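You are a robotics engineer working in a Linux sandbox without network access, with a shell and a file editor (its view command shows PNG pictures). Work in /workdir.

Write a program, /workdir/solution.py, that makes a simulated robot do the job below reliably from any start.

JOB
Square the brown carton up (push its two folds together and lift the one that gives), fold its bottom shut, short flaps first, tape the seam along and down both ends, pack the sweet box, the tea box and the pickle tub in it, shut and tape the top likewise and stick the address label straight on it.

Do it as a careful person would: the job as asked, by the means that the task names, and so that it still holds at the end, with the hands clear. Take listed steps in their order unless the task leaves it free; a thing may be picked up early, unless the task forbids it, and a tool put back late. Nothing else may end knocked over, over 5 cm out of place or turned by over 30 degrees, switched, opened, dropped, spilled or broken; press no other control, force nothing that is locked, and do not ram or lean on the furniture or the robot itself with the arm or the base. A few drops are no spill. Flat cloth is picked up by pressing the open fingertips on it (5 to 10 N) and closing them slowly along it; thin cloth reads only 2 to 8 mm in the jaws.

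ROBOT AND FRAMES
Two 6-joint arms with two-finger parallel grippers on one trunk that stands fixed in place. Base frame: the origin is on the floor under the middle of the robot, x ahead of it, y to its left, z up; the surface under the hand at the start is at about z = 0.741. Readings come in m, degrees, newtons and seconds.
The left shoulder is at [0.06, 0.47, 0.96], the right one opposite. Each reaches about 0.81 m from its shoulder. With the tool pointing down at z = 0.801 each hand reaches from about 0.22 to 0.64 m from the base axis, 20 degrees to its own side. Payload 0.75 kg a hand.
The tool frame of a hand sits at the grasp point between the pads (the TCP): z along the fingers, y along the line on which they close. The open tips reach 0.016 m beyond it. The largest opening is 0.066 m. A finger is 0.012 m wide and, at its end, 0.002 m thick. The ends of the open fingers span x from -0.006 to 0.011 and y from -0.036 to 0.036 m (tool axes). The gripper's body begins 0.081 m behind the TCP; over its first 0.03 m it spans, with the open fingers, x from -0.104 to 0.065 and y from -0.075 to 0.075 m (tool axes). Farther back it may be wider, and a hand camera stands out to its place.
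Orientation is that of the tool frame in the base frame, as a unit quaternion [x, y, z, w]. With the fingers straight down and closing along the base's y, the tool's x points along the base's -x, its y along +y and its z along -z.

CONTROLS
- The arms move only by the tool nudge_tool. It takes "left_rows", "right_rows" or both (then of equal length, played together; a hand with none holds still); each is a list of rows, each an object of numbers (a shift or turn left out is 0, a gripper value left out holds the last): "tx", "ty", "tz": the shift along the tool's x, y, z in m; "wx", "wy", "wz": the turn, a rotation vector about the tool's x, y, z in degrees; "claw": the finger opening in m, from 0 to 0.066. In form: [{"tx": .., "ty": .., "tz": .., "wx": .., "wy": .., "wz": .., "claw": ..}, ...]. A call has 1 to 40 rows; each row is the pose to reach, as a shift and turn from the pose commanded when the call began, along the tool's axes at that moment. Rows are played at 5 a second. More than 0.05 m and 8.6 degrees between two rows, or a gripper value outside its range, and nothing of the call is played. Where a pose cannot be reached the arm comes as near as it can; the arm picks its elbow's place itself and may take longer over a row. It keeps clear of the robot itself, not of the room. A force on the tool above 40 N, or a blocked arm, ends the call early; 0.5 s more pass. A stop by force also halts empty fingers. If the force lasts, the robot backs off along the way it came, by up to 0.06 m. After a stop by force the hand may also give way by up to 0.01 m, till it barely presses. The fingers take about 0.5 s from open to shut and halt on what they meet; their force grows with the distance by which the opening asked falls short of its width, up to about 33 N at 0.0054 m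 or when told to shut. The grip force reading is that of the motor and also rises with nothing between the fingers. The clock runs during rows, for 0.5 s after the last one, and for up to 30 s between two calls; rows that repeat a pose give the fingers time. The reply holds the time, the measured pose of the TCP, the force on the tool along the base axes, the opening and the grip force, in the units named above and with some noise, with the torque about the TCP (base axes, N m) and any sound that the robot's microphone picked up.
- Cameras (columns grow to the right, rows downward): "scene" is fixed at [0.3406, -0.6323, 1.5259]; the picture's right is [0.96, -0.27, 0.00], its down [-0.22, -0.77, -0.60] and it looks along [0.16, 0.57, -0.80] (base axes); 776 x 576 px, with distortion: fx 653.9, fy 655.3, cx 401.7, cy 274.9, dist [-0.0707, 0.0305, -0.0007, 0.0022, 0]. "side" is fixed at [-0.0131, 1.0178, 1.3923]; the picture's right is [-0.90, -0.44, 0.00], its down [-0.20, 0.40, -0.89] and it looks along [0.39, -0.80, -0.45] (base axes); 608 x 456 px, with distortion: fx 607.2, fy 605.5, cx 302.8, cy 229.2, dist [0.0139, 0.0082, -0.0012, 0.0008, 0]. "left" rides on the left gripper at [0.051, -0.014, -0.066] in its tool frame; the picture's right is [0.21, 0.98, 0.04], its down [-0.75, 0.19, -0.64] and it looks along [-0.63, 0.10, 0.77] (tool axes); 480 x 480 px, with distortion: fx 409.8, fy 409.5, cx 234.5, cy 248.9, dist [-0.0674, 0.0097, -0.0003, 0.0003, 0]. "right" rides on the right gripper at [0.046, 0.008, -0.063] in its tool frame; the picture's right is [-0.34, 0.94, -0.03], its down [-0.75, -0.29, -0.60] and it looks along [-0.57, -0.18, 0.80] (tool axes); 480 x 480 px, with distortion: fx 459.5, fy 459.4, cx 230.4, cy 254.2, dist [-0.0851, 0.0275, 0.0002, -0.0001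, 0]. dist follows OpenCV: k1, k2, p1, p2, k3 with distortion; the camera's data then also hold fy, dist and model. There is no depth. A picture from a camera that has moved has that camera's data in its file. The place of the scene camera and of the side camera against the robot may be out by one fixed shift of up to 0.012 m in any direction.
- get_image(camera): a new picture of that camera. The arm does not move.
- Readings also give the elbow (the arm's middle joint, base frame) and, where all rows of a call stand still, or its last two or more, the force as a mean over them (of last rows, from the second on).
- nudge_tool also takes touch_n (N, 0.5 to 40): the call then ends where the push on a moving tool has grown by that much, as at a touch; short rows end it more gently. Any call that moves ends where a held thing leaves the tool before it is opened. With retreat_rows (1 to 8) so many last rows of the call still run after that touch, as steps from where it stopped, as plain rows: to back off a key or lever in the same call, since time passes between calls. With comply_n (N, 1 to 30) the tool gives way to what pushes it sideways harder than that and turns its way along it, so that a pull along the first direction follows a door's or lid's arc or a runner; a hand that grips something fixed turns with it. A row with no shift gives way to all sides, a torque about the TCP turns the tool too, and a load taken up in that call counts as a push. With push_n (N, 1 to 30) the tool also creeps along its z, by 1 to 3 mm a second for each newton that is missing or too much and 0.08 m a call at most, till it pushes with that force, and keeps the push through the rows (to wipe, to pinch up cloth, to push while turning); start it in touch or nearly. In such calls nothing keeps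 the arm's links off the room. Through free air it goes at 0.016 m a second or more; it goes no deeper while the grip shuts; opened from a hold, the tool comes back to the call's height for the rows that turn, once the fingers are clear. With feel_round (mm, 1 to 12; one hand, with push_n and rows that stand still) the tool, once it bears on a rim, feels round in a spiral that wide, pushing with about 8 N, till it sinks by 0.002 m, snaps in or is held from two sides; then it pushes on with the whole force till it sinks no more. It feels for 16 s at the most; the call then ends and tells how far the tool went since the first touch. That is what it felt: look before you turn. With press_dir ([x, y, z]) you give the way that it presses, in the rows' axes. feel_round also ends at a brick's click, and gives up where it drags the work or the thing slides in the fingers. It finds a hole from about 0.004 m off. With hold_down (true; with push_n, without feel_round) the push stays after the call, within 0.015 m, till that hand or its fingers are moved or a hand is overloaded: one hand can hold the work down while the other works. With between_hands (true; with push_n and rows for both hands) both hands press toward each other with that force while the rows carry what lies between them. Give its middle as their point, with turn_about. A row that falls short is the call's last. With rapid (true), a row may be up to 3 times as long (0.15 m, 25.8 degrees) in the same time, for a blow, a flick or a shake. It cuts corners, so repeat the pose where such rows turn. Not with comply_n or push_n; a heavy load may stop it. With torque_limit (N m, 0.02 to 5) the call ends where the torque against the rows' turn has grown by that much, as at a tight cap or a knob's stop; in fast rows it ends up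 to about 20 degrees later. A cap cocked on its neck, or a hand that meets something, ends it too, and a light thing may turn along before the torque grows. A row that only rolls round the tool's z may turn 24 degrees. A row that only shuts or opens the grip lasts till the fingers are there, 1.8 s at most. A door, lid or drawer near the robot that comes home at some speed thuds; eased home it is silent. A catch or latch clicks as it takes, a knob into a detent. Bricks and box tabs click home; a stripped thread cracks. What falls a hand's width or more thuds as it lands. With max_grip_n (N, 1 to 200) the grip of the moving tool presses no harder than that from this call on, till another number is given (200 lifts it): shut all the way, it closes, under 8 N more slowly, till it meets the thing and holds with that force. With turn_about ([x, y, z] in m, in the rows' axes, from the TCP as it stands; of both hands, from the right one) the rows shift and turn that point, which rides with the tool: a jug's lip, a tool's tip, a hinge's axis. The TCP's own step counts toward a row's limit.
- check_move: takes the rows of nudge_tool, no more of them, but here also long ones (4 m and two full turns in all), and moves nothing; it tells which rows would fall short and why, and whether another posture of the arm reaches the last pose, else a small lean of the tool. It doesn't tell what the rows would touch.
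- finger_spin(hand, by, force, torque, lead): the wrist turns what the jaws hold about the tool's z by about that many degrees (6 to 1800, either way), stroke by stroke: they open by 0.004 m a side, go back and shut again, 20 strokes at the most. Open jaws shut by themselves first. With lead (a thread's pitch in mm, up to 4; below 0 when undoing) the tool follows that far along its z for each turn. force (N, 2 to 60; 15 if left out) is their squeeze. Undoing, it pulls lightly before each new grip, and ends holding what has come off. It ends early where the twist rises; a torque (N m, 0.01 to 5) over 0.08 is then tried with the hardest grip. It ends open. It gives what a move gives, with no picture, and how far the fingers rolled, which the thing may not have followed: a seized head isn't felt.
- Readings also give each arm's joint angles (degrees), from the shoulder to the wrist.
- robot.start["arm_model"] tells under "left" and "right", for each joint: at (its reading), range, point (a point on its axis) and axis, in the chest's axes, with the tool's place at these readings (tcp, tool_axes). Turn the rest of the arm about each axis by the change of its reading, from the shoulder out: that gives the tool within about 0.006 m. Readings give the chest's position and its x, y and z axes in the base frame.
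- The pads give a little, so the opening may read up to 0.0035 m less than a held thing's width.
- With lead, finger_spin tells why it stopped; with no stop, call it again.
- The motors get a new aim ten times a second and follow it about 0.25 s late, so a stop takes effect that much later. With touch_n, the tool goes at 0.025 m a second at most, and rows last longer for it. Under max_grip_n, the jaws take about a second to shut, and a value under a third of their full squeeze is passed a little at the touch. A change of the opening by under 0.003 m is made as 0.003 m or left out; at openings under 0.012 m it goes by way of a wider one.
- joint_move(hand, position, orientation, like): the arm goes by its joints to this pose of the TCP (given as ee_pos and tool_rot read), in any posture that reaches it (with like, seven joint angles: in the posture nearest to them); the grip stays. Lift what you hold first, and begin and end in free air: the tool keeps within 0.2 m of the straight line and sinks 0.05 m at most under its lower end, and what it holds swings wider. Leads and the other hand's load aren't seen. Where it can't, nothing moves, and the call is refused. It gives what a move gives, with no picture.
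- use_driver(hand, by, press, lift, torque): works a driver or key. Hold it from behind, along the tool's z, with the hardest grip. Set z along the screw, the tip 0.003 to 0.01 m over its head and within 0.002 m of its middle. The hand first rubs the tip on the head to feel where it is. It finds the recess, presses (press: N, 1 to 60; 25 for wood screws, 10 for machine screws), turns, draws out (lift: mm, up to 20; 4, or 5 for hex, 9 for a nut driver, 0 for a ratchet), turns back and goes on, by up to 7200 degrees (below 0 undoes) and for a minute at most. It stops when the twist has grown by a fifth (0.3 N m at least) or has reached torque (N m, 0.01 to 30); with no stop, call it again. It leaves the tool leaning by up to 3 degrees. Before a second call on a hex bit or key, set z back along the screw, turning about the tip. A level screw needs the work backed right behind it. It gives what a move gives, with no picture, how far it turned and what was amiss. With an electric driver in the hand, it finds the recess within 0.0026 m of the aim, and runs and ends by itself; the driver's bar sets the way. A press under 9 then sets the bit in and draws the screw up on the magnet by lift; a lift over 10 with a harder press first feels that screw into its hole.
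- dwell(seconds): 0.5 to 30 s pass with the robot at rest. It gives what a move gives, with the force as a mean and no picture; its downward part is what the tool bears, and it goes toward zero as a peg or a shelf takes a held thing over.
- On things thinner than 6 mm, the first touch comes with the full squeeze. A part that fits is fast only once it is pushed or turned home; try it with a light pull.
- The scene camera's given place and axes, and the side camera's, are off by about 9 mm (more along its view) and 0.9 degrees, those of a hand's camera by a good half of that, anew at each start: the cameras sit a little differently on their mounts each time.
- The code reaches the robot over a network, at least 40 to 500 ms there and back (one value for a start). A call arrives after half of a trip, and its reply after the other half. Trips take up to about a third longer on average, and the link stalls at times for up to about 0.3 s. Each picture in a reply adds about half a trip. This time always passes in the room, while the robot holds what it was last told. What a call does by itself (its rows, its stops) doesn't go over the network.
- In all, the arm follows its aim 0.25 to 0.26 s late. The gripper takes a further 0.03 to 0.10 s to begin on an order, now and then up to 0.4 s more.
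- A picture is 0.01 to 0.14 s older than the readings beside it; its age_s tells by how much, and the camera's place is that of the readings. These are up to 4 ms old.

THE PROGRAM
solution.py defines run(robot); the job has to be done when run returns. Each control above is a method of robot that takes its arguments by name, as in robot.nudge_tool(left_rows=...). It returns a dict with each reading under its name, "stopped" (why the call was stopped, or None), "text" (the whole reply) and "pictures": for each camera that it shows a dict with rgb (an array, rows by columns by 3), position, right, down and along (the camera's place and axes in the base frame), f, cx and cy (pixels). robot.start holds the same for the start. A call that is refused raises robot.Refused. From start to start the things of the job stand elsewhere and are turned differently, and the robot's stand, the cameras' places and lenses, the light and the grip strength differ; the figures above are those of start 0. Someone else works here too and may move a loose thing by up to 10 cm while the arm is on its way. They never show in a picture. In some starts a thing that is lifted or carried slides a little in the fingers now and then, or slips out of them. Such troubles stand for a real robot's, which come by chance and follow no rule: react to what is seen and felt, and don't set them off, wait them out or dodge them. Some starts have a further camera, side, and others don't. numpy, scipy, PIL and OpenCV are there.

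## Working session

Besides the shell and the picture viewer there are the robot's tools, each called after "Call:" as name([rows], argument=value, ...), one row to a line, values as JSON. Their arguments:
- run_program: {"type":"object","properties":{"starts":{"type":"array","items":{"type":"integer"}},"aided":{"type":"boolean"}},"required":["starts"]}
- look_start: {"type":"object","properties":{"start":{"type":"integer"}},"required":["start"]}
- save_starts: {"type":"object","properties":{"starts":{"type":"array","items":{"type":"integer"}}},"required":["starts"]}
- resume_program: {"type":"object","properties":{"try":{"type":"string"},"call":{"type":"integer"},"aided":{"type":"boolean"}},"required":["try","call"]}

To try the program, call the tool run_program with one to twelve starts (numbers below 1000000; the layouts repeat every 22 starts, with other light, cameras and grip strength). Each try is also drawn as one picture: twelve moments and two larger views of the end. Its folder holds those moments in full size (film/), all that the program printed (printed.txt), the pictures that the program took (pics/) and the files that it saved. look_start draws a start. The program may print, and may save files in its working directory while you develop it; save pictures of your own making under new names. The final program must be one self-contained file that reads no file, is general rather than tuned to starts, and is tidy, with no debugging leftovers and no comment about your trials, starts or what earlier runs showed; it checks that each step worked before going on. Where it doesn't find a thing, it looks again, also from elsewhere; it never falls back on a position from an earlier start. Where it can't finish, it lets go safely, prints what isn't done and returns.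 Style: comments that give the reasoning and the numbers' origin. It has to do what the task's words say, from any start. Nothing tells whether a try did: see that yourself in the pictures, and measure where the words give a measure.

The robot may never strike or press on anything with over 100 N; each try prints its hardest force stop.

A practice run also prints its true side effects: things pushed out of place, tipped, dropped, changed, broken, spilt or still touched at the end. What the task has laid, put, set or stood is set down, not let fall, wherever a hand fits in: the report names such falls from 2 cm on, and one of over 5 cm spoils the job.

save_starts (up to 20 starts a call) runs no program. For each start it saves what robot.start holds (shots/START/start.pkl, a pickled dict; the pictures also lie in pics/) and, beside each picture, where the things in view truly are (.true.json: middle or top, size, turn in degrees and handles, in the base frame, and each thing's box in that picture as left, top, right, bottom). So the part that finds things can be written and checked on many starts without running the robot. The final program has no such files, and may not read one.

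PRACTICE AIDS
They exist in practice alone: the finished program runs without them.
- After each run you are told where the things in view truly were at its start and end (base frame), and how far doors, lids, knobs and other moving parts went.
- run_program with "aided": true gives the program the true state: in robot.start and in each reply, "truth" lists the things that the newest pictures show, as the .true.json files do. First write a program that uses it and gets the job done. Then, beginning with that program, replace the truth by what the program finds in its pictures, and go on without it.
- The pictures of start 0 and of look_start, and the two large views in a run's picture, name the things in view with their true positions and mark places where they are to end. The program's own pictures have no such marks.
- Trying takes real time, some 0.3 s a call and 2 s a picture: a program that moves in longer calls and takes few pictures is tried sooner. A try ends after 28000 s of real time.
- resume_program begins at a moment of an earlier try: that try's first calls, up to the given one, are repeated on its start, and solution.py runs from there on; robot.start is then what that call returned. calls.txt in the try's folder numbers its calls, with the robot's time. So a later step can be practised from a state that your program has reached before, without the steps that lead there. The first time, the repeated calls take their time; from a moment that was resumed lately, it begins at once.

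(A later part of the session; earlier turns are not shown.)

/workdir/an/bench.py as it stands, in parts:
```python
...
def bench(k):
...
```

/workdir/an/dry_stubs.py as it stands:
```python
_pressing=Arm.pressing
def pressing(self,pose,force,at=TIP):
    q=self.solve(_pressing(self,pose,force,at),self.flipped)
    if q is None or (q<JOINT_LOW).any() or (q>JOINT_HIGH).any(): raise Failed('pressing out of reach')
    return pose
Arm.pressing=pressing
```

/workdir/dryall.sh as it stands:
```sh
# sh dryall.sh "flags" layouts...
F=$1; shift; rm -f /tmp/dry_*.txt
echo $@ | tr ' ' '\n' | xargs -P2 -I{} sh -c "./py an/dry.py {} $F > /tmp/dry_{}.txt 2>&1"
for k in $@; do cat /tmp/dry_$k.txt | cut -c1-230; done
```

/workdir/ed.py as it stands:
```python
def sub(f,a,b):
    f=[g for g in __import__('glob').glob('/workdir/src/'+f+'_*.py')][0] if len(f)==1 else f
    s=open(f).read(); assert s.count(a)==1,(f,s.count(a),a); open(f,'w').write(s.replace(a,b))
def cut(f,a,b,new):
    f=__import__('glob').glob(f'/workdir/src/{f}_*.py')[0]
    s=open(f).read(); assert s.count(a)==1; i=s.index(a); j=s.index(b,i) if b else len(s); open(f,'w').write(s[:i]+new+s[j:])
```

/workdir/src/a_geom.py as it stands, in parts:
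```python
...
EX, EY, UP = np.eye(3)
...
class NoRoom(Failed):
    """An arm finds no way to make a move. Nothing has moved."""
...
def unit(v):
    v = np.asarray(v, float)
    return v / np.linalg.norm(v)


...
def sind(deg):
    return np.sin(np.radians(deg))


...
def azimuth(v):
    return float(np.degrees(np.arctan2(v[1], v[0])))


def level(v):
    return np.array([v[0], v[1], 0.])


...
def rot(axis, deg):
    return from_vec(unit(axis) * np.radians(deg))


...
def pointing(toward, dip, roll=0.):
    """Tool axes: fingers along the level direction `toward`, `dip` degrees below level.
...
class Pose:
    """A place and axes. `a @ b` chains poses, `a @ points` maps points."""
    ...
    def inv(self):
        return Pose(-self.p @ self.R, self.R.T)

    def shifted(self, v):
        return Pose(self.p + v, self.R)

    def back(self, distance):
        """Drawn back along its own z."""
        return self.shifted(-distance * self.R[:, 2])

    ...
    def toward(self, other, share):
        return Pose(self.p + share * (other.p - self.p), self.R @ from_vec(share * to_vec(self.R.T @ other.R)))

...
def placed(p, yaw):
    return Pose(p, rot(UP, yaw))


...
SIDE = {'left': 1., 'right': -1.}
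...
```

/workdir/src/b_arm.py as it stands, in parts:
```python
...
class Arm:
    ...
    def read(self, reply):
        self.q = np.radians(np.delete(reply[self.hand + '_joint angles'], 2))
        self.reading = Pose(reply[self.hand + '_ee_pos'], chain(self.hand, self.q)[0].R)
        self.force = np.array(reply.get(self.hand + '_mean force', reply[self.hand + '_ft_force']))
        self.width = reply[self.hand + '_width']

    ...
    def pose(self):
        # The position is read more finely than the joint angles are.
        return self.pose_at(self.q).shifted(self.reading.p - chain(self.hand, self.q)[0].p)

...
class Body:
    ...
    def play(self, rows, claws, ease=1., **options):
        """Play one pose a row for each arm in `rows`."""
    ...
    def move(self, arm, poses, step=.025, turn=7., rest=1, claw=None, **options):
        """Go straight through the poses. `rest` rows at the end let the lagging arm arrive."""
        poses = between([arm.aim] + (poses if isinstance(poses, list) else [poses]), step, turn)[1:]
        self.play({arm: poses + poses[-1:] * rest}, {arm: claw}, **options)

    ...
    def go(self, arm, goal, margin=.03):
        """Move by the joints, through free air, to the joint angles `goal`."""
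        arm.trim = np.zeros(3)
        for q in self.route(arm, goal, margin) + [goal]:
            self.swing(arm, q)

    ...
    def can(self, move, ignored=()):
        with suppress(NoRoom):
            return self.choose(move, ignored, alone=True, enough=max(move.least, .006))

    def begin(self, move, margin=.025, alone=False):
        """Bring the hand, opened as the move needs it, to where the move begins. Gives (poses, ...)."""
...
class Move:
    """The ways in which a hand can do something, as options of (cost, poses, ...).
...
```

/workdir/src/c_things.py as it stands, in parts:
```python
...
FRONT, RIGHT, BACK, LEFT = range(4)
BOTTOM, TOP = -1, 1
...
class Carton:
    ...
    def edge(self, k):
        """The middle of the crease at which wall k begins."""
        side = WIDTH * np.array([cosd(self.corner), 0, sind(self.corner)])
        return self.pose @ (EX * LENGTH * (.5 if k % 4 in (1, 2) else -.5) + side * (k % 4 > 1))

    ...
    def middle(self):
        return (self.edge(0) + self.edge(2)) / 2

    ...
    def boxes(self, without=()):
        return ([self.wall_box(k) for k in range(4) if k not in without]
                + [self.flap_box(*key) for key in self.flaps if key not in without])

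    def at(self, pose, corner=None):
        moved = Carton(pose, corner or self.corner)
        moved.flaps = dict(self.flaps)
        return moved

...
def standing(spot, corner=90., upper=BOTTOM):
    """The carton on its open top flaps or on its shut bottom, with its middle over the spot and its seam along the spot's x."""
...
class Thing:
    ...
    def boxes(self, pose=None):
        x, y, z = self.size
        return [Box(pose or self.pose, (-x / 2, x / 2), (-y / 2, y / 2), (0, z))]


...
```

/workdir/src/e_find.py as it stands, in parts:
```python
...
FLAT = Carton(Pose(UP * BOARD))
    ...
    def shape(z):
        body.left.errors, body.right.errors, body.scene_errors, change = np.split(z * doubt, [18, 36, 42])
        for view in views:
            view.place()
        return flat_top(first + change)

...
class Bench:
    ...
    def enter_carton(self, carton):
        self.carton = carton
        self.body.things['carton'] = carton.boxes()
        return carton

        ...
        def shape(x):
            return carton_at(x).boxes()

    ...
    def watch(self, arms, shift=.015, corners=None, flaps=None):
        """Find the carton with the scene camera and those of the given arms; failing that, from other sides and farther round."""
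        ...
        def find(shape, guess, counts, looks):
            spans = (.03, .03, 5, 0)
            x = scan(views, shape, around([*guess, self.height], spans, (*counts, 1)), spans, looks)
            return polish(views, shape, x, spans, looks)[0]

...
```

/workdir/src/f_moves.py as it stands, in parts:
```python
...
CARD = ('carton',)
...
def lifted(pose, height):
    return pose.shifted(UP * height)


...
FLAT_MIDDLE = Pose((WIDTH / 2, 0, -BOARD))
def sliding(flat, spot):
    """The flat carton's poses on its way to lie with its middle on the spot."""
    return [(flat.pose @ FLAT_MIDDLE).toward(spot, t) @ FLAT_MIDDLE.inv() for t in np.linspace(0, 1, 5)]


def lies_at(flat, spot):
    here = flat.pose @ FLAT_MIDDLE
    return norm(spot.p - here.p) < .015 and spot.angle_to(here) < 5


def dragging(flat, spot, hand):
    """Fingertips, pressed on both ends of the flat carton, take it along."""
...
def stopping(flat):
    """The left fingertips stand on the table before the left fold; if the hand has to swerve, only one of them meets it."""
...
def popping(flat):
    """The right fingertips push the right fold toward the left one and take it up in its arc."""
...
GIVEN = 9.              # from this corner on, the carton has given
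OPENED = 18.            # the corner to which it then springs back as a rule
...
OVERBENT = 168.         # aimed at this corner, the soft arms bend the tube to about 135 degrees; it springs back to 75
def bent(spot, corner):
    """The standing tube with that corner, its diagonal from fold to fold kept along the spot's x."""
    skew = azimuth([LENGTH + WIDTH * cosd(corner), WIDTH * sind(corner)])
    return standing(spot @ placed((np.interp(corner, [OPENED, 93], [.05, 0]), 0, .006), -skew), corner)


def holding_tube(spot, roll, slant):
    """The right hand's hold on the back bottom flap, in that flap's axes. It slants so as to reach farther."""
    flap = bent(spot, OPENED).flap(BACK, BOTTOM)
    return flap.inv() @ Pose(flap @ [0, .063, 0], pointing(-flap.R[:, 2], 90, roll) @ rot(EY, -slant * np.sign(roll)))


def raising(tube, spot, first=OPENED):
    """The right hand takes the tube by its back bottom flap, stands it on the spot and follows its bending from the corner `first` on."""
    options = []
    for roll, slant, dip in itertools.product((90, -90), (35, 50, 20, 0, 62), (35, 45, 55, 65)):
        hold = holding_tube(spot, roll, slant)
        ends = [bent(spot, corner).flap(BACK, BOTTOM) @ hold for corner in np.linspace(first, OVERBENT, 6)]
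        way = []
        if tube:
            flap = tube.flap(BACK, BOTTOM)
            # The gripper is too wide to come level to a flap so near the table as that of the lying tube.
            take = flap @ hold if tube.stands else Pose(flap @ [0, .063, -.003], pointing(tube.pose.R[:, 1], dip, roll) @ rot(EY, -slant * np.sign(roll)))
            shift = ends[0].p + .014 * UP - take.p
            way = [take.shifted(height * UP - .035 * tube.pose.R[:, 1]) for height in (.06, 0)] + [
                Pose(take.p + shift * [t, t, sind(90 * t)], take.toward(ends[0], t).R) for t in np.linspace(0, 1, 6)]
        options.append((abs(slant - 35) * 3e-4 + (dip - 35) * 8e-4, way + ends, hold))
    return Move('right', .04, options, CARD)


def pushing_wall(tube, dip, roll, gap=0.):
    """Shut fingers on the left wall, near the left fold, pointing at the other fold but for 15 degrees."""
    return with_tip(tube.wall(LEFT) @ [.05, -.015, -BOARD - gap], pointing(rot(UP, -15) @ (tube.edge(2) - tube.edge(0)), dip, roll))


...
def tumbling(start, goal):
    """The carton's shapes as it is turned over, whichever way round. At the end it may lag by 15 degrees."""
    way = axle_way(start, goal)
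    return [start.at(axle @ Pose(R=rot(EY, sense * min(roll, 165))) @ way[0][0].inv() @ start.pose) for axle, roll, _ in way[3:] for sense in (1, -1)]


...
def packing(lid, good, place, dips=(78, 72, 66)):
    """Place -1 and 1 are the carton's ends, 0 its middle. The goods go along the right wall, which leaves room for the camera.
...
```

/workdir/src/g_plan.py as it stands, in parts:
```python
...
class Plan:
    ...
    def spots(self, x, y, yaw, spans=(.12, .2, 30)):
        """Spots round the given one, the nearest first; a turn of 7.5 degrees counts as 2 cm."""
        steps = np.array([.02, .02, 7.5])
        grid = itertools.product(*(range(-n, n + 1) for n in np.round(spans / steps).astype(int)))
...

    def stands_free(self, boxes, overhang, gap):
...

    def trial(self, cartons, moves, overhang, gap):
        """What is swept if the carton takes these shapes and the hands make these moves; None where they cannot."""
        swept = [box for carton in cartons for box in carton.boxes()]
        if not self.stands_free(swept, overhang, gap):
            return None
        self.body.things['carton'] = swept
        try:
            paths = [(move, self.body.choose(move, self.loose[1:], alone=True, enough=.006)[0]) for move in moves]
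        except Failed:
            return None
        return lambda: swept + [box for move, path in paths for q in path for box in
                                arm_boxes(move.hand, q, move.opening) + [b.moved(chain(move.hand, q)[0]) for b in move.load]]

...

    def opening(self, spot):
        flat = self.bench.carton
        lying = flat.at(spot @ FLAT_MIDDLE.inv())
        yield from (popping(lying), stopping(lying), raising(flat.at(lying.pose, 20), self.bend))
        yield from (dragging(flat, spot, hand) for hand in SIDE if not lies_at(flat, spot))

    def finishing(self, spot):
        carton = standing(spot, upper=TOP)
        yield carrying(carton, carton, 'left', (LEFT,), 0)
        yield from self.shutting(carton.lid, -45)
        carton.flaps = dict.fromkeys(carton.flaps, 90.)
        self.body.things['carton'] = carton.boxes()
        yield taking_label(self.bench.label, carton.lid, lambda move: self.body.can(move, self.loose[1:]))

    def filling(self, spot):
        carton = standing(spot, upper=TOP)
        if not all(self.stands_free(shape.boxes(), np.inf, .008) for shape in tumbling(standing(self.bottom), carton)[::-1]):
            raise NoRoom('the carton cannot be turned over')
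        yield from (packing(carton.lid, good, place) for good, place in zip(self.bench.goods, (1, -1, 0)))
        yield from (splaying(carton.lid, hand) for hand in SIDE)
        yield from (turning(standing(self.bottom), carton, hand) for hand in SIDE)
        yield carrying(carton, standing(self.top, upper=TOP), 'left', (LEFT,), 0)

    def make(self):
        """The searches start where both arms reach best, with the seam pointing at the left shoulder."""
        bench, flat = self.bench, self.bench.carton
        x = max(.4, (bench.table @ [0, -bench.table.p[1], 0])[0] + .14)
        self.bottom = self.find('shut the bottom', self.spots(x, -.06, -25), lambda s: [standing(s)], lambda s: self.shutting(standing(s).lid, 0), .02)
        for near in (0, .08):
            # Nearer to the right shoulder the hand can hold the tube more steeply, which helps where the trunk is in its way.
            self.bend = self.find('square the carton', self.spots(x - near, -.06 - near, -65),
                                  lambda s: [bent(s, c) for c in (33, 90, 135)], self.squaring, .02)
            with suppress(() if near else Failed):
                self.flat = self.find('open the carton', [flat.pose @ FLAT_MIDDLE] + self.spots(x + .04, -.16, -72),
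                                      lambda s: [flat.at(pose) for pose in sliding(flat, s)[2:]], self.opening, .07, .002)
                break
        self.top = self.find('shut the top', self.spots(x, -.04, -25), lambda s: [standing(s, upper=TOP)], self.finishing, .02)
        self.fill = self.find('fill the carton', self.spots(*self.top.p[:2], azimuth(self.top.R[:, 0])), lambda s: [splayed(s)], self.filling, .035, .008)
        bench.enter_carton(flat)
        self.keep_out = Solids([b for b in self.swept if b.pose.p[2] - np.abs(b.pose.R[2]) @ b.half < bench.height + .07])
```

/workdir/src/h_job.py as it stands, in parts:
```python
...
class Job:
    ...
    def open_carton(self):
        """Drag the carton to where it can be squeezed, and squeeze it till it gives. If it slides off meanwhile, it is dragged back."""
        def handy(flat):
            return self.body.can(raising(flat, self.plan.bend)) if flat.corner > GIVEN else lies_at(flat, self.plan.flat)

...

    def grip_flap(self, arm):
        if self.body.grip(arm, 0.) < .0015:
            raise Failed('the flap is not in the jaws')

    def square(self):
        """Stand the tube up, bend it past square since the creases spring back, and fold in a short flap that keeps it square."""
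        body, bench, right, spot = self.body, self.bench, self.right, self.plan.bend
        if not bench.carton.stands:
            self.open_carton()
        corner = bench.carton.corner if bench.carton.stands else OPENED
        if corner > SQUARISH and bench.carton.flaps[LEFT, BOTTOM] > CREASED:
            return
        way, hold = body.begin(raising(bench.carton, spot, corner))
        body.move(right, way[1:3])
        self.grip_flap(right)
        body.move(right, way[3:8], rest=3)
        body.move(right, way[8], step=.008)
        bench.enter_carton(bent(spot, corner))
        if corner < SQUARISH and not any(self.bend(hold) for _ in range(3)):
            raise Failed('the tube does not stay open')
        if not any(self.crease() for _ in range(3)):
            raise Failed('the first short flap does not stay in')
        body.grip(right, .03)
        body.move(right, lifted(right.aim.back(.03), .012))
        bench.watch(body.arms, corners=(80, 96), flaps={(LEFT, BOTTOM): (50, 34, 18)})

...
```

View /workdir/v/a.png

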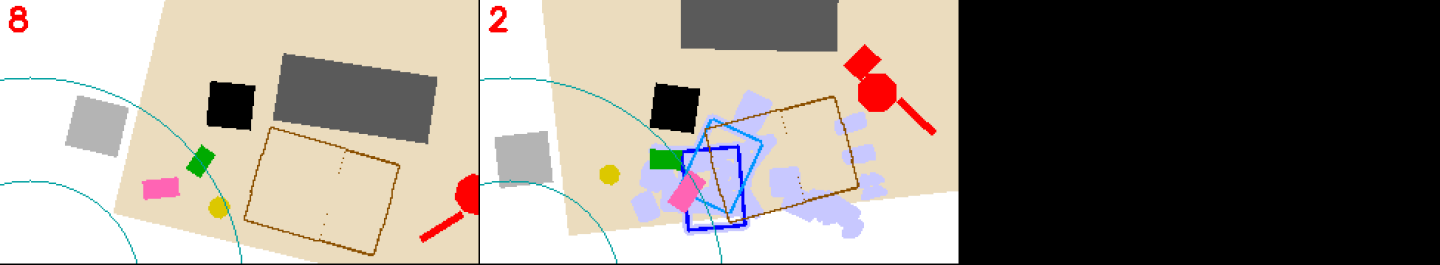

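```bash
cd /workdir && sed -n '1,/^class Thing/p' src/c_things.py; sed -n '/^class Move/,/^class Arm/p;/^class Body/,$p' src/b_arm.py; sed -n '/^def pointing/,/^def /p' src/a_geom.py
```

```text
# ======================================================================== the things

# The carton is a stock size: inside length and width, board, flap length, gap beside a flap.
LENGTH, WIDTH, BOARD, FLAP, SLOT = .21, .15, .004, .075, .0035
FRONT, RIGHT, BACK, LEFT = range(4)
BOTTOM, TOP = -1, 1
SPAN = (LENGTH, WIDTH, LENGTH, WIDTH)
CREASE = (.0505, .0465, .0505, .0465)       # from mid-height; the short flaps fold under the long ones
END = LENGTH / 2 + BOARD                    # outside of an end wall, from the middle
LID = CREASE[FRONT] + BOARD / 2             # outside of the shut top or bottom


class Carton:
    """The carton's shape. Its pose is in the middle of the front wall's inside, the wall that
    lies on the table at first: x to the right, y to the carton's top, z into the carton."""

    def __init__(self, pose, corner=2.):
        self.pose, self.corner = pose, corner           # corner: 2 degrees when flat, 90 when square
        self.flaps = {(k, end): 0. for k in range(4) for end in (BOTTOM, TOP)}

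    def edge(self, k):
        """The middle of the crease at which wall k begins."""
        side = WIDTH * np.array([cosd(self.corner), 0, sind(self.corner)])
        return self.pose @ (EX * LENGTH * (.5 if k % 4 in (1, 2) else -.5) + side * (k % 4 > 1))

    @property
    def middle(self):
        return (self.edge(0) + self.edge(2)) / 2

    def wall(self, k):
        """x along the wall, y to the top, z inward."""
        a, b, y = self.edge(k), self.edge(k + 1), self.pose.R[:, 1]
        x = unit(b - a)
        z = np.cross(x, y)
        return Pose((a + b) / 2 - z * BOARD / 2, np.column_stack([x, y, z]))

    def flap(self, k, end, angle=None):
        """x along the crease, y from there along the flap, z to its inner side."""
        angle = self.flaps[k, end] if angle is None else angle
        return self.wall(k) @ Pose((0, end * CREASE[k], 0), np.diag([end, end, 1.]) @ rot(EX, angle))

    def wall_box(self, k):
        return Box(self.wall(k), (-SPAN[k] / 2, SPAN[k] / 2), (-CREASE[k], CREASE[k]), (-BOARD / 2, BOARD / 2))

    def flap_box(self, k, end, angle=None):
        return Box(self.flap(k, end, angle), (SLOT - SPAN[k] / 2, SPAN[k] / 2 - SLOT), (0, FLAP), (-BOARD / 2, BOARD / 2))

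    def boxes(self, without=()):
        return ([self.wall_box(k) for k in range(4) if k not in without]
                + [self.flap_box(*key) for key in self.flaps if key not in without])

    def at(self, pose, corner=None):
        moved = Carton(pose, corner or self.corner)
        moved.flaps = dict(self.flaps)
        return moved

    @property
    def stands(self):
        return abs(self.pose.R[2, 1]) > .5

    @property
    def upper(self):
        return TOP if self.pose.R[2, 1] > 0 else BOTTOM

    def covers(self, point):
        """Whether the point, seen from above, lies within the standing carton."""
        return (np.abs(self.lid.inv() @ [*point[:2], 0])[:2] < [LENGTH / 2, WIDTH / 2]).all()

    @property
    def upper_flaps(self):
        """In the order of folding: near and far short, far and near long."""
        return [(min(range(4), key=lambda k: self.wall(k).R[:, 2] @ self.lid.R @ side), self.upper) for side in (-EX, EX, EY, -EY)]

    @property
    def lid(self):
        """In the middle between the upper creases, x along the seam and away from the left arm."""
        return placed(self.middle + UP * CREASE[FRONT], wrap(azimuth(self.pose.R[:, 0]) + 60, 180) - 60)


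def standing(spot, corner=90., upper=BOTTOM):
    """The carton on its open top flaps or on its shut bottom, with its middle over the spot and its seam along the spot's x."""
    along = spot.R[:, 0]
    carton = Carton(Pose(R=np.column_stack([along, upper * UP, np.cross(along, upper * UP)])), corner)
    carton.pose = carton.pose.shifted(spot.p + UP * (LID if upper == TOP else CREASE[FRONT] + FLAP) - carton.middle)
    if upper == TOP:
        carton.flaps.update({(k, BOTTOM): 90. for k in range(4)})
    return carton


def block(x, y, z):
    return np.array(list(itertools.product(x, y, z)))


def disc(centre, radius):
    return np.array([centre + radius * heading(a) for a in range(0, 360, 12)])


def drum(pose, radius, z):
    """A cylinder as four boxes."""
    return [Box(pose @ placed((0, 0, 0), a), (-.96 * radius, .96 * radius), (-.38 * radius, .38 * radius), z) for a in (0, 45, 90, 135)]


class Thing:
class Body:
    """Both arms: straight moves by rows, and moves by the joints round what is in the way."""

    def __init__(self, robot):
        self.robot = robot
        self.left, self.right = self.arms = Arm('left'), Arm('right')
        self.things = {}                # name: boxes of all that the arms have to keep clear of
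        self.scene_errors = np.zeros(6)     # shift and tilt of the scene camera
        self.chance = np.random.default_rng(0)
        self.heard = ''                 # the sounds since this was last emptied
        self.note(robot.start)
        for arm in self.arms:
            arm.take_stock()

    def note(self, reply):
        """Take in a reply. Gives why the call fell short, if it did."""
        self.reply = reply
        self.heard += str(reply.get('heard') or '')
        stop = str(reply.get('stopped') or ''.join(key for key in reply if 'out of reach' in key))
        for arm in self.arms:
            arm.read(reply)
            if stop:
                arm.take_stock()
        for arm in self.arms:
            if arm.width < arm.grasp - .012 or arm.holding and f'({arm.hand} hand): the held thing left' in stop:
                name = arm.holding.name
                arm.carry(False)
                raise Missed(f'the {name} slipped out of the hand')
        return stop

    def other(self, arm):
        return self.right if arm is self.left else self.left

    def solids(self, arm=None, without=(), extra=()):
        """What stands in the room; for an arm, the other arm as well."""
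        boxes = TRUNK + [b for name, bs in self.things.items() if name not in without for b in bs] + list(extra)
        return Solids(boxes + (self.other(arm).boxes() if arm else []))

    def play(self, rows, claws, ease=1., **options):
        """Play one pose a row for each arm in `rows`."""
        first, count = 0, len(next(iter(rows.values())))
        while first < count:
            angles = {arm: [arm.solve(pose.shifted(arm.trim), arm.flipped)
                            for pose in poses[first:first + 40]] for arm, poses in rows.items()}
            if any(q is None or (q < JOINT_LOW).any() or (q > JOINT_HIGH).any() for path in angles.values() for q in path):
                raise OutOfReach('an arm does not reach')
            call = {}
            for arm, path in angles.items():
                start = arm.order.inv()
                steps = [start @ arm.order_for(q, ease) for q in path]
                arm.order, arm.aim = arm.order @ steps[-1], rows[arm][first + len(path) - 1]
                call[arm.hand + '_rows'] = [
                    dict(zip(ROW_KEYS, [*s.p.tolist(), *np.degrees(to_vec(s.R)).tolist()])) for s in steps]
                if claws.get(arm) is not None:
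                    for row, claw in zip(call[arm.hand + '_rows'], np.broadcast_to(claws[arm], count)[first:]):
                        row['claw'] = float(claw)
            stop = self.note(self.robot.nudge_tool(**call, **options))
            # Card that slides off both fingers is reported as lost even if the hand only pushed it.
            if slid := re.search(r'in row (\d+) .* the held thing left', stop):
                first += int(slid[1])
                self.move_both({arm: [poses[first - 1]] for arm, poses in rows.items()}, rest=0)
            elif stop:
                raise Stopped(f'a move was stopped: {stop}')
            else:
                first += 40

    def move(self, arm, poses, step=.025, turn=7., rest=1, claw=None, **options):
        """Go straight through the poses. `rest` rows at the end let the lagging arm arrive."""
        poses = between([arm.aim] + (poses if isinstance(poses, list) else [poses]), step, turn)[1:]
        self.play({arm: poses + poses[-1:] * rest}, {arm: claw}, **options)

    def move_both(self, ways, step=.025, turn=7., rest=1, **options):
        """As move, for both arms in step; `ways` gives each as many poses."""
        rows = {arm: [arm.aim] for arm in ways}
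        for goals in zip(*ways.values()):
            pairs = [(rows[arm][-1], goal) for arm, goal in zip(ways, goals)]
            n = max(len(between(pair, step, turn)) - 1 for pair in pairs)
            for arm, (a, b) in zip(ways, pairs):
                rows[arm] += [a.toward(b, k / n) for k in range(1, n + 1)]
        self.play({arm: r[1:] + r[-1:] * rest for arm, r in rows.items()}, {}, **options)

    def grip(self, arm, opening, **options):
        self.move(arm, arm.aim, rest=3, claw=opening, **options)
        return arm.width

    def settle(self, *arms):
        """Take out most of what the hands, in free air, still lie off their aims."""
        for arm in arms:
            arm.trim = np.clip(arm.trim + .75 * (arm.aim.p - arm.pose.p), -.012, .012)
        self.move_both({arm: [arm.aim] for arm in arms})

    def creep(self, arm, goal, stages=3):
        """Go straight to the goal in stages, and before each take out what the hand lies beside its line."""
        start, way = arm.aim, unit(goal.p - arm.aim.p)
        for k in range(1, stages + 1):
            off = arm.aim.p - arm.pose.p
            arm.trim = np.clip(arm.trim + .75 * (off - way * (off @ way)), -.012, .012)
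            self.move(arm, start.toward(goal, k / stages), step=.008)

    def wait(self, seconds):
        self.note(self.robot.dwell(seconds=seconds))

    def route(self, arm, goal, margin):
        """Joint angles to pass on the way to `goal`: none, or the shortest free one of many random detours."""
        solids, load, start = self.solids(arm), skin_of(arm.load), arm.q
        lever = np.array([.6, .6, .45, .2, .25, .14]) + (.1 if arm.load else 0)    # metres swept per radian

        def gap(q):
            return arm.clearance(q, arm.width, solids, load=load)

        ends = [(q, gap(q) - .002) for q in (start, goal)]

        def free(a, b):
            n = int(norm((b - a) * lever) / .02) + 2
            for k in sorted(range(1, n + 1), key=lambda k: -(k & -k)):      # coarse steps first
                q = a + (b - a) * k / n
                # The ends may lie nearer to things than the margin; it grows with the way from them.
                if gap(q) < min(margin, *(g + .12 * norm((q - end) * lever) for end, g in ends)):
                    return False
            return True

        def detour(q):
            return np.clip(q + self.chance.normal([0, -.3, -.1, 0, 0, 0], [.3, .25, .3, .4, .4, .4]) * self.chance.uniform(.2, 1.5),
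                           JOINT_LOW + .1, JOINT_HIGH - .1)

        def way_out(q):
            """The roomiest of some places to which the hand can go straight from q."""
            paths = [arm.follow([arm.pose_at(q).back(.03).shifted(shift)], q[4] + arm.errors[4] < 0) for shift in self.chance.normal(.04 * UP, .04, (60, 3))]
            return max([q] + [path[0] for path in paths if path is not None and free(q, path[0])], key=gap)

        if free(start, goal):
            return []
        for count in (40, 100, 300, 600):
            first, last = ([way_out(start)], [way_out(goal)]) if count > 40 else ([], [])
            ways = [[]] + [[detour(start + (goal - start) * self.chance.random())] for _ in range(count)]
            ways += [[detour(start), detour(goal)] for _ in range(count)]
            ways = [first + w + last for w in ways if all(q[2] > .5 and abs(q[4]) > .1 and chain(arm.hand, q)[1][3, 0] > .1 for q in w)]
            for way in sorted(ways, key=lambda w: np.linalg.norm(np.diff([start, *w, goal], axis=0) * lever, axis=1).sum()):
                if all(free(a, b) for a, b in zip([start, *way], [*way, goal])):
                    return way
        raise NoRoom(f'no free way for the {arm.hand} arm')

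    def go(self, arm, goal, margin=.03):
        """Move by the joints, through free air, to the joint angles `goal`."""
        arm.trim = np.zeros(3)
        for q in self.route(arm, goal, margin) + [goal]:
            self.swing(arm, q)

    def swing(self, arm, q, depth=0):
        start = arm.aim_q = arm.q
        order = arm.order_for(q)
        try:
            reply = self.robot.joint_move(hand=arm.hand, position=order.p.tolist(), like=np.insert(np.degrees(q), 2, 0).tolist(),
                                          orientation=Rotation.from_matrix(order.R).as_quat().tolist())
        except self.robot.Refused as refusal:
            # joint_move refuses ways that bulge or sink much; their halves do so less.
            if depth == 3:
                raise Failed(f'the {arm.hand} arm cannot go on: {refusal}')
            self.swing(arm, (start + q) / 2, depth + 1)
            self.swing(arm, q, depth + 1)
            return
        arm.aim, arm.order = arm.pose_at(q), order
        if self.note(reply):
            raise Stopped(f'the {arm.hand} arm was stopped on its way')

    def park(self, arm):
        """Fold the arm up over its own side of the trunk, out of the other's way."""
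        self.go(arm, np.radians([5, -35, 105, 0, 85, 0]))
        arm.idle = True

    def choose(self, move, ignored=(), alone=False, enough=.02):
        """The best option of a move that the arm can follow, as (joint angles, poses, ...).

        Costs count in metres of clearance, and more clearance than `enough` earns nothing.
        """
        arm, best, best_score = getattr(self, move.hand), None, -np.inf
        solids = [self.solids(None if alone else arm, (*ignored, *move.ignores, *more)) for more in ((), move.touches)]
        load = skin_of(move.load)
        for option in sorted(move.options, key=lambda o: o[0]):
            if enough - option[0] <= best_score:
                break
            poses = between(option[1], .04, 12.)
            for flip in (False, True):
                path = arm.follow(poses, flip)
                if path is None:
                    continue
                cost = option[0] + .0005 * np.abs(path[0] - arm.q).max() + .02 * max(0., .45 - np.abs(path[:, 4]).min())
                gap = enough
                for q in path[::-1]:
                    gap = min(gap, arm.clearance(q, move.opening, *solids, load))
                    if gap < move.least or gap - cost <= best_score:
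                        break
                else:
                    best, best_score = (path, *option[1:]), gap - cost
        if best is None:
            raise NoRoom(f'the {arm.hand} arm finds no room for its move')
        return best

    def can(self, move, ignored=()):
        with suppress(NoRoom):
            return self.choose(move, ignored, alone=True, enough=max(move.least, .006))

    def begin(self, move, margin=.025, alone=False):
        """Bring the hand, opened as the move needs it, to where the move begins. Gives (poses, ...)."""
        arm = getattr(self, move.hand)
        other = self.other(arm)
        path, *chosen = self.choose(move, alone=alone or other.idle)
        if other.idle:
            passing = [*np.linspace(arm.q, path[0], 12), *path]
            if min(arm.clearance(q, OPEN, Solids(other.boxes()), load=skin_of(arm.load)) for q in passing) < .05:
                self.park(other)
        if not arm.holding and abs(arm.width - move.opening) > .003:
            self.grip(arm, move.opening)
        self.go(arm, path[0], margin)
        arm.idle = False
        return chosen


class Move:
class Move:
    """The ways in which a hand can do something, as options of (cost, poses, ...).
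    """The ways in which a hand can do something, as options of (cost, poses, ...).


    The whole arm may come near the things that it `ignores`; the fingers and their load may
    The whole arm may come near the things that it `ignores`; the fingers and their load may
    also come near those that it `touches`. To all else the gap is to be `least` or more.
    also come near those that it `touches`. To all else the gap is to be `least` or more.
    """
    """


    def __init__(self, hand, opening, options, ignores=(), touches=(), load=(), least=.003):
    def __init__(self, hand, opening, options, ignores=(), touches=(), load=(), least=.003):
        self.hand, self.opening, self.options = hand, opening, options
        self.hand, self.opening, self.options = hand, opening, options
        self.ignores, self.touches, self.load, self.least = ignores, touches, load, least
        self.ignores, self.touches, self.load, self.least = ignores, touches, load, least
def pointing(toward, dip, roll=0.):
    """Tool axes: fingers along the level direction `toward`, `dip` degrees below level.

    At roll 0 the hand's camera is on top (or ahead, for a dip of 90); at 180 underneath.
    """
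    d = unit(level(toward))
    return axes_zx(d * cosd(dip) - UP * sind(dip), d * sind(dip) + UP * cosd(dip)) @ rot(UP, roll)


class Pose:
    """A place and axes. `a @ b` chains poses, `a @ points` maps points."""

    def __init__(self, p=(0., 0., 0.), R=np.eye(3)):
        self.p, self.R = np.array(p, float), np.array(R, float)

    def __matmul__(self, other):
        if isinstance(other, Pose):
            return Pose(self.p + self.R @ other.p, self.R @ other.R)
        return np.asarray(other, float) @ self.R.T + self.p

    def inv(self):
        return Pose(-self.p @ self.R, self.R.T)

    def shifted(self, v):
        return Pose(self.p + v, self.R)

    def back(self, distance):
        """Drawn back along its own z."""
        return self.shifted(-distance * self.R[:, 2])

    def turned(self, axis, deg, about):
        R = rot(axis, deg)
        return Pose(about + R @ (self.p - about), R @ self.R)

    def toward(self, other, share):
        return Pose(self.p + share * (other.p - self.p), self.R @ from_vec(share * to_vec(self.R.T @ other.R)))

    def angle_to(self, other):
        return float(np.degrees(np.arccos(np.clip((np.sum(self.R * other.R) - 1) / 2, -1, 1))))


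def placed(p, yaw):
```

```bash
cd /workdir && cp -r src src_v12 && cat > /tmp/e2.py <<'EOF'
from ed import sub, cut
cut('f', "def raising(", "def pushing_wall(", '''def marching(tube, spot, corner):
    """The tube, upright and just off the table, on its way from its own place to the spot."""
    here = standing(placed([*tube.middle[:2], spot.p[2] + .006], azimuth(tube.pose.R[:, 0])), corner)
    return [here.at(lifted(here.pose.toward(bent(spot, corner).pose, t), .014)) for t in np.linspace(0, 1, 4)]


def raising(tube, spot, first=OPENED):
    """The right hand takes the tube by its back bottom flap, stands it on the spot and follows its bending from the corner `first` on."""
    options = []
    for roll, slant, dip in itertools.product((90, -90), (35, 50, 20, 0), (35, 45)):
        hold = holding_tube(spot, roll, slant)
        way = [bent(spot, corner).flap(BACK, BOTTOM) @ hold for corner in np.linspace(first, OVERBENT, 6)]
        if tube:
            flap, march = tube.flap(BACK, BOTTOM), [shape.flap(BACK, BOTTOM) @ hold for shape in marching(tube, spot, first)]
            # The gripper is too wide to come level to a flap so near the table as that of the lying tube.
            take = flap @ hold if tube.stands else Pose(flap @ [0, .063, -.003], pointing(tube.pose.R[:, 1], dip, roll) @ rot(EY, -slant * np.sign(roll)))
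            rise = [Pose(take.p + (march[0].p - take.p) * [t, t, sind(90 * t)], take.toward(march[0], t).R) for t in np.arange(0, 1, .2)]
            way = [take.shifted(height * UP - .035 * tube.pose.R[:, 1]) for height in (.06, 0)] + rise + march + way
        options.append((abs(slant - 35) * 3e-4 + (dip - 35) * 8e-4, way, hold))
    return Move('right', .04, options, CARD)


def rearing(tube, spot):
    """Where the trunk bars the way to that flap, the hand first takes the lying tube by its right fold and stands it on the spot."""
    flat, along, options = tube.at(tube.pose, FLAT.corner), unit(level(tube.pose.R[:, 0])), []
    march = [shape.pose for shape in marching(flat, spot, flat.corner)]
    for roll, slant, dip in itertools.product((90, -90), (30, 45, 15, 0), (27, 35)):
        take, pinch, hold = (Pose(point - .015 * along, pointing(-along, angle, roll) @ rot(EY, slant * np.sign(roll)))
                             for point, angle in ((tube.edge(2) - .002 * UP, dip), (flat.edge(2) + .07 * UP, 14), (flat.edge(2), 0)))
        way = [pose @ flat.pose.inv() @ hold for pose in (lifted(flat.pose, .14), *march, lifted(march[-1], -.021))]
        options.append((abs(slant - 30) * 2e-4 + dip * 4e-4,
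                        [take.shifted(.04 * along + height * UP) for height in (.05, 0)] + [take, pinch, *way, way[-1].back(.07)]))
    return Move('right', .046, options, CARD)


''')
cut('g', "    def opening(", "    def finishing(", '''    def opening(self, spot, lifting):
        flat = self.bench.carton
        lying = flat.at(spot @ FLAT_MIDDLE.inv())
        self.check_way(marching(lying, self.bend, OPENED))
        yield from (popping(lying), stopping(lying), lifting(flat.at(lying.pose, OPENED), self.bend))
        yield from (dragging(flat, spot, hand) for hand in SIDE if not lies_at(flat, spot))

''')
cut('g', "        if not all(self.stands_free(shape.boxes(), np.inf, .008)", "        yield from (packing(", "        self.check_way(tumbling(standing(self.bottom), carton))\n")
sub('g', "    def trial(self,", '''    def check_way(self, shapes):
        if not all(self.stands_free(shape.boxes(), np.inf, .008) for shape in shapes[::-1]):
            raise NoRoom('something is in the way of the carton')

    def trial(self,''')
cut('g', "        for near in (0, .08):", "        self.top = ", '''        self.bend = self.find('square the carton', self.spots(x, -.06, -65), lambda s: [bent(s, c) for c in (33, 90, 135)], self.squaring, .02)
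        for lifting in (raising, rearing):
            with suppress(Failed if lifting is raising else ()):
                self.flat = self.find('open the carton', [flat.pose @ FLAT_MIDDLE] + self.spots(x + .04, -.16, -72),
                                      lambda s: [flat.at(pose) for pose in sliding(flat, s)[2:]], lambda s: self.opening(s, lifting), .07, .002)
                break
''')
sub('h', "            return self.body.can(raising(flat, self.plan.bend)) if flat.corner > GIVEN else lies_at(flat, self.plan.flat)",
"""            if flat.corner > GIVEN:
                return any(self.body.can(lifting(flat, self.plan.bend)) for lifting in (raising, rearing))
            return lies_at(flat, self.plan.flat)""")
sub('h', "    def square(self):", '''    def rear(self):
        """The lower finger lifts the fold while the jaws close. They squeeze the tube flat, but it opens again when they let go."""
        body, right, spot = self.body, self.right, self.plan.bend
        (_, before, take, pinch, *way, low, away), = body.begin(rearing(self.bench.carton, spot))
        body.move(right, [before, take], step=.015)
        body.play({right: [take.toward(pinch, t) for t in np.linspace(0, 1, 8)]}, {right: np.linspace(.036, .014, 8)})
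        self.grip_card(right)
        body.move(right, way, step=.015, turn=6, rest=3)
        body.move(right, low, step=.006)
        self.bench.enter_carton(bent(lifted(spot, -.006), OPENED))
        body.play({right: [low] * 10}, {right: np.linspace(.012, .046, 10)})
        body.move(right, away, step=.012)
        self.bench.watch(body.arms, .03, corners=(4, 30))

    def square(self):''')
sub('h', """            self.open_carton()
        corner = bench""", """            self.open_carton()
            if not body.can(raising(bench.carton, spot)):
                self.rear()
        corner = bench""")
sub('h', """        body.move(right, way[3:8], rest=3)
        body.move(right, way[8], step=.008)""", """        body.move(right, way[3:11], rest=3)
        body.move(right, way[11], step=.008)""")
sub('h', "'the flap is not in the jaws'", "'the carton is not in the jaws'")
import re
s=open('src/h_job.py').read().replace('grip_flap','grip_card'); open('src/h_job.py','w').write(s)
EOF
./py /tmp/e2.py; time sh dryall.sh "" 8 2 7 20 11 0; cat an/dry.py | cut -c1-200
```

```text
8 FAIL 1 planning where to work Failed('there is no room on the table to fill the carton') prepare ['self.plan.make()']
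2 OK bottom [400,-100,-25] bend [360,-60,-58] flat [400,-180,-64] top [400,-100,-25] fill [340,-80,5] | t=871 n=393 cpu=47
7 OK bottom [400,-60,-25] bend [380,-120,-72] flat [420,-180,-72] top [400,-80,-25] fill [340,-60,-3] | t=947 n=436 cpu=66
20 OK bottom [340,-60,-18] bend [380,-60,-58] flat [420,-220,-72] top [380,-140,-25] fill [340,-60,-3] | t=877 n=394 cpu=124
11 OK bottom [360,-60,-25] bend [400,-60,-65] flat [420,-180,-72] top [380,-120,-32] fill [360,0,-18] | t=916 n=417 cpu=60
0 OK bottom [433,-60,-32] bend [433,-60,-65] flat [473,-160,-72] top [433,-40,-25] fill [393,20,-10] | t=865 n=391 cpu=44
"""kinematic dry run of the whole job on layouts, perception stubbed: ./py an/dry.py 0 1 2"""
import dev
from dev import *
from an.bench import bench
import traceback

class Mock:
    class Refused(Exception): pass
    def __init__(s):
        s.start=shot(0); s.q={h:np.radians(np.delete(s.start[h+'_joint angles'],2)) for h in SIDE}; s.w={h:OPEN for h in SIDE}; s.t=1; s.n=0; s.shut={h:0 for h in SIDE}
    def reply(s):
        r=dict(time=round(s.t,1),stopped=None,text='time:',pictures={},heard='snap' if any(f.f_code.co_name=='end_strip' and 'higher' in f.f_locals for f,_ in traceback.walk_stack(sys._getframe())) el
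        for h in SIDE:
            q=getattr(s.body,h).aim_q
            r.update({h+'_joint angles':np.insert(np.degrees(q),2,0),h+'_ee_pos':chain(h,q)[0].p,h+'_ft_force':[0,0,0],h+'_width':max(s.w[h],s.shut[h])})
        return r
    def nudge_tool(s,**k):
        for h in SIDE:
            o=last=chain(h,s.q[h])[0]
            for r in k.get(h+'_rows',[]):
                v=np.array([r[x] for x in ROW_KEYS]); p=o@Pose(v[:3],from_vec(np.radians(v[3:])))
                if 'claw' in r:
                    s.w[h]=r['claw']; s.shut[h]=0
                    if r['claw']==0:
                        f=sys._getframe()
                        while f.f_code.co_name in('nudge_tool','play','move','grip','grip_flap'): f=f.f_back
                        n=f.f_code.co_name; s.shut[h]=f.f_locals['width'] if n=='grasp' else 0 if n in('begin','wring','shut_long') else .0034
                assert norm(p.p-last.p)<.05 and p.angle_to(last)<8.6,('row too long',norm(p.p-last.p),p.angle_to(last)); last=p
                q=inverse(h,p,s.q[h][4]<0); s.q[h]=s.q[h] if q is None else q
        s.t+=.8+.2*len(k.get('left_rows') or k['right_rows']); return s.reply()
    def joint_move(s,hand,position,orientation,like):
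        s.q[hand]=inverse(hand,Pose(position,Rotation.from_quat(orientation).as_matrix()),like[5]<0); s.t+=2.5; return s.reply()
    def dwell(s,seconds): s.t+=seconds; return s.reply()
def track(self,views,shift=.015,corners=None,flaps=None):
    last=self.carton; c=last.at(last.pose,(84 if corners==(12,92) else np.mean(corners)) if corners else None)
    if corners and corners[0]>30: c.pose=c.pose.shifted(level(last.middle-c.middle))
    c.flaps.update({k:v[0] for k,v in (flaps or {}).items()})
    return self.enter_carton(c)
Bench.track=track; Sight.picture=lambda *a:None; _t=Bench.taped
def taped(s):
    with suppress(AttributeError): _t(s)
    return True
Bench.taped=taped; Sight.share=lambda *a:1; Bench.patches=lambda s,g,*a:[(0,0,g.pose.p)]; Job.tacked=False; Job.aside=0; Job.label_manner=None; Bench.confirm=lambda *a:True; Bench.spot=lambda *a:True;
exec(open('/workdir/an/dry_stubs.py').read())
def dry(k):
    b,B=bench(k); R=b.robot=Mock(); R.body=b; job=Job.__new__(Job); job.body=b; job.bench=B; job.left,job.right=b.arms; job.plan=Plan(B)
    out=[]; t0=time.time(); f=f'/tmp/plan{k}.pkl'
    try:
        for j,(name,step) in enumerate(job.steps()):
            t=R.t
            if j==1 and '-c' in sys.argv and os.path.exists(f):
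                job.plan.__dict__.update(unp(f))
            else: step()
            if j==1: pickle.dump({a:v for a,v in job.plan.__dict__.items() if a not in('bench','body','swept')},open(f,'wb'))
            out.append(f'{R.t-t:.0f}')
        print(k,'OK',' '.join(f'{n} {I([*s.p[:2]*1e3,azimuth(s.R[:,0])])}' for n,s in vars(job.plan).items() if isinstance(s,Pose)),f'| t={R.t:.0f} n={R.n} cpu={time.time()-t0:.0f}',flush=True)
    except Exception as e:
        tb=[x for x in traceback.extract_tb(e.__traceback__)][1:]; L=dev._src.split('\n')
        print(k,'FAIL',j,name,repr(e),'>'.join(x.name for x in tb if x.name in Job.__dict__),[L[x.lineno-1].strip()[:110] for x in tb if x.filename=='src' and x.name in Job.__dict__][-1:] if isinstanc
    return job
if __name__=='__main__':
    for k in [int(a) for a in sys.argv[1:] if a[0]!='-']: dry(k)
real	3m40.355s
user	6m57.886s
sys	0m0.320s
```

```bash
cd /workdir && sed -i 's/grip_flap/grip_card/' an/dry.py && cat an/planwhy.py | cut -c1-200; timeout 500 ./py an/planwhy.py 8 2>&1 | tail -20 | cut -c1-220; sed -n '/^def axle_way/,/^def splaying/p' src/f_moves.py
```

```text
"""./py an/planwhy.py RUN/|layout : plan with counts; why for the failing search"""
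from dev import *
import dev,re
from an.bench import bench
a=sys.argv[1]
if a.endswith('/'):
    txt=open('/workdir/runs/'+a+'log.txt').read(); m=re.search(r'CK s2 #(\d+)',txt) or re.search(r'EXC (\d+)',txt); job=ck(a,int(m[1]))[2]; b,B=job.body,job.bench; B.enter_carton(B.carton)
else: b,B=bench(int(a))
P=Plan(B); _find=Plan.find; LAST=[]
def find(self,what,spots,cartons,moves,overhang=-.012,gap=.012):
    t0=time.time(); LAST[:]=[what,spots,cartons,moves,overhang,gap]; s=_find(self,what,spots,cartons,moves,overhang,gap); print(what,I([*s.p[:2]*1e3,azimuth(s.R[:,0])]),getattr(self,'count',''),f'{tim
Plan.find=find
print('table',I([*B.table.p[:2]*1e3,azimuth(B.table.R[:,0])]))
try: P.make()
except Failed as e:
    print(e); what,spots,cartons,moves,overhang,gap=LAST; res=[]
    for s in spots:
        sw=[x for c in cartons(s) for x in c.boxes()]
        if not P.stands_free(sw,overhang,gap): continue
        b.things['carton']=sw
        for k,m in enumerate(moves(s)):
            if not b.can(m,P.loose[1:]): res.append((k,s,m,sw)); break
    print(np.bincount([r[0] for r in res]))
    for k,s,m,sw in sorted(res,key=lambda r:-r[0])[:int(sys.argv[2]) if len(sys.argv)>2 else 8]:
        b.things['carton']=sw; print(k,I([*s.p[:2]*1e3,azimuth(s.R[:,0])]),end=' '); why(b,m,True,P.loose[1:])
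Traceback (most recent call last):
  File "/workdir/an/planwhy.py", line 14, in <module>
    try: P.make()
         ~~~~~~^^
  File "src", line 1975, in make
  File "/workdir/an/planwhy.py", line 11, in find
    t0=time.time(); LAST[:]=[what,spots,cartons,moves,overhang,gap]; s=_find(self,what,spots,cartons,moves,overhang,gap); print(what,I([*s.p[:2]*1e3,azimuth(s.R[:,0])]),getattr(self,'count',''),f'{time.time()-t0:.0f}s');
                                                                       ~~~~~^^^^^^^^^^^^^^^^^^^^^^^^^^^^^^^^^^^^^^^^^^^^
  File "src", line 1925, in find
dev.Failed: there is no room on the table to fill the carton

During handling of the above exception, another exception occurred:

Traceback (most recent call last):
  File "/workdir/an/planwhy.py", line 21, in <module>
    for k,m in enumerate(moves(s)):
               ~~~~~~~~~^^^^^^^^^^
  File "src", line 1957, in filling
  File "src", line 1897, in check_way
dev.NoRoom: something is in the way of the carton
def axle_way(start, goal):
    """The poses of the axle about which the carton is turned over; with each, how far it has rolled and the right hand's dip."""
    below, above = start.lid.shifted(-UP * (CREASE[FRONT] + .01)), goal.lid.shifted(-UP * (CREASE[FRONT] - .01))
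    high = below.toward(above, .5)
    high = lifted(high, below.p[2] + .1 - high.p[2])
    return ([(below, 0, 10), (lifted(below, .03), 0, 4), (lifted(below, .08), 0, 0)] + [(high, roll, 0) for roll in range(0, 181, 15)]
            + [(lifted(above, height), 180, dip) for height, dip in ((.1, 0), (.05, 0), (.012, 8), (-.002, 10))])


def tumbling(start, goal):
    """The carton's shapes as it is turned over, whichever way round. At the end it may lag by 15 degrees."""
    way = axle_way(start, goal)
    return [start.at(axle @ Pose(R=rot(EY, sense * min(roll, 165))) @ way[0][0].inv() @ start.pose) for axle, roll, _ in way[3:] for sense in (1, -1)]


def turning(start, goal, hand):
    """The hands squeeze the long walls, lift the carton, roll it over and set it down.

    The shut left fingers are only a pivot. The open right ones turn the carton, and they
    hold it by friction only while they stand nearly square to the wall.
    """
    stages = axle_way(start, goal)
    if hand == 'left':
        manners = [((swerve + dip) * 5e-4, [pointing(heading(swerve - 90), dip, 180)] * len(stages)) for swerve in (18, 30, 42) for dip in (18, 28)]
    else:
        manners = [(abs(first) * 2e-4, [rot(EX, -dip) @ rot(EY, first + way_round * roll) @ pointing(EY, 0) for _, roll, dip in stages])
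                   for way_round in (1, -1) for first in (0, 20, -20)]
    options = []
    for cost, turns in manners:
        way = [with_tip(axle @ (EY * SIDE[hand] * (WIDTH / 2 + BOARD + .001)), axle.R @ R) for (axle, _, _), R in zip(stages, turns)]
        options.append((cost, [way[0].back(.025), *way, way[-1].back(.025)], [-SIDE[hand] * axle.R[:, 1] for axle, _, _ in stages]))
    return Move(hand, 0. if hand == 'left' else OPEN, options, CARD)


# ------------------------------------------------------------------------ goods and label

GENTLE = 10.                            # N: holds the goods, and light cartons bear it
TAKING_DIPS = (75, 62, 50, 40)          # the flatter the hand, the farther it reaches
LEANS = (0, 10, -10, 18, -18)


def good_hold(good, dip):
    """The hand's hold in the axes of a packet or tub: across its width, the camera toward the arm."""
    return with_tip(UP * (good.size[2] - .019) + EX * .012 * cosd(dip), pointing(EX, dip, 180))


def alike(good, pose):
    """All poses in which the thing looks as it does in this one."""
    return [pose @ placed((0, 0, 0), turn) for turn in np.arange(0, 360, good.period)]


def taking(good, pose, hand, dip, leans=(0,)):
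    """The hand comes from a little way back, where its camera sees the whole thing. It may lean away from a neighbour."""
    options = []
    for same, lean in itertools.product(alike(good, pose), leans):
        hold = same @ good_hold(good, dip).turned(EX, lean, UP * (good.size[2] - .019))
        options.append((abs(lean) * .002, [lifted(hold, .07).shifted(-.04 * (sind(dip) + cosd(dip)) * same.R[:, 0]), lifted(hold, .035), hold]))
    return Move(hand, OPEN, options, [good.name], ['table'], least=0.)


def packing(lid, good, place, dips=(78, 72, 66)):
    """Place -1 and 1 are the carton's ends, 0 its middle. The goods go along the right wall, which leaves room for the camera.

    The gripper is nearly as wide as the carton is long, so it leans to set a packet down at an end, on its inner edge first.
    """
    options = []
    for dip, play, lean in itertools.product(dips, (.007, .016, .028), (20, 24) if place else (0,)):
        floor = lid @ [place * (.038 + good.size[1] / 2), (good.size[0] - WIDTH) / 2 + play, BOARD * (.5 + abs(place)) - 2 * CREASE[FRONT]]
        low = (placed(floor, azimuth(-lid.R[:, 1])) @ good_hold(good, dip)).turned(lid.R[:, 1], -place * lean, floor - lid.R[:, 0] * place * good.size[1] / 2)
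        over = low.shifted(lid.R @ [-place * .012, .006, .06])
        options.append((lean * 2e-4 - dip * 2e-4, [over.shifted(lid.R @ [-place * .02, .02, .13]), over, low], dip))
    return Move('left', good.size[1], options, [good.name], ['table'], least=0.)


PINCH = .016            # how far the fingers reach over the label's free end
LABEL_SIDE = .03        # the leaflet shows it beside the seam, lengthwise


def label_axes(pitch, swerve, roll):
    """Tool axes, in the label's, with the jaws' faces parallel to its width."""
    return rot(EY, pitch) @ pointing(heading(swerve), 0, roll)


def laying_label(lid, swerve, roll):
    """The label's far end touches down first; the hand then swings down about it, and at last slides off its near end."""
    points = [np.array([.057 - .096 * cosd(up), LABEL_SIDE, .004 + .096 * sind(up)]) for up in (43, 33, 23, 13, 3)]
    points = [points[0] + .04 * UP, *points, points[-1] + [-.035, 0, .007], points[-1] + [-.055, 0, .035]]
    options = [(abs(pitch - 30) * 4e-4, [lid @ with_tip(point, label_axes(pitch, swerve, roll)) for point in points]) for pitch in (30, 36)]
    return Move('left', 0., options, touches=CARD)


def taking_label(label, lid, can):
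    """The jaws close on the label's free end, from above and below, and peel it off backward and upward.

    They come to it askew if need be, but only in a manner in which they `can` lay it on the lid.
    """
    options = []
    manners = [manner for manner in itertools.product(range(-60, 61, 15), (90, -90)) if can(laying_label(lid, *manner))]
    for pitch, (swerve, roll) in itertools.product((15, 25, 33), manners):
        pinch = label.pose @ with_tip(np.array([PINCH - label.size[0] / 2, 0, label.size[2]]), label_axes(pitch, swerve, roll))
        out = -label.pose.R[:, 0]
        options.append((pitch * 3e-4 + abs(swerve) * 4e-4, [pinch.shifted(.025 * out), pinch, pinch.shifted(.03 * out + .04 * UP)], swerve, roll))
    return Move('left', .024, options, touches=[label.name], least=.006)
```

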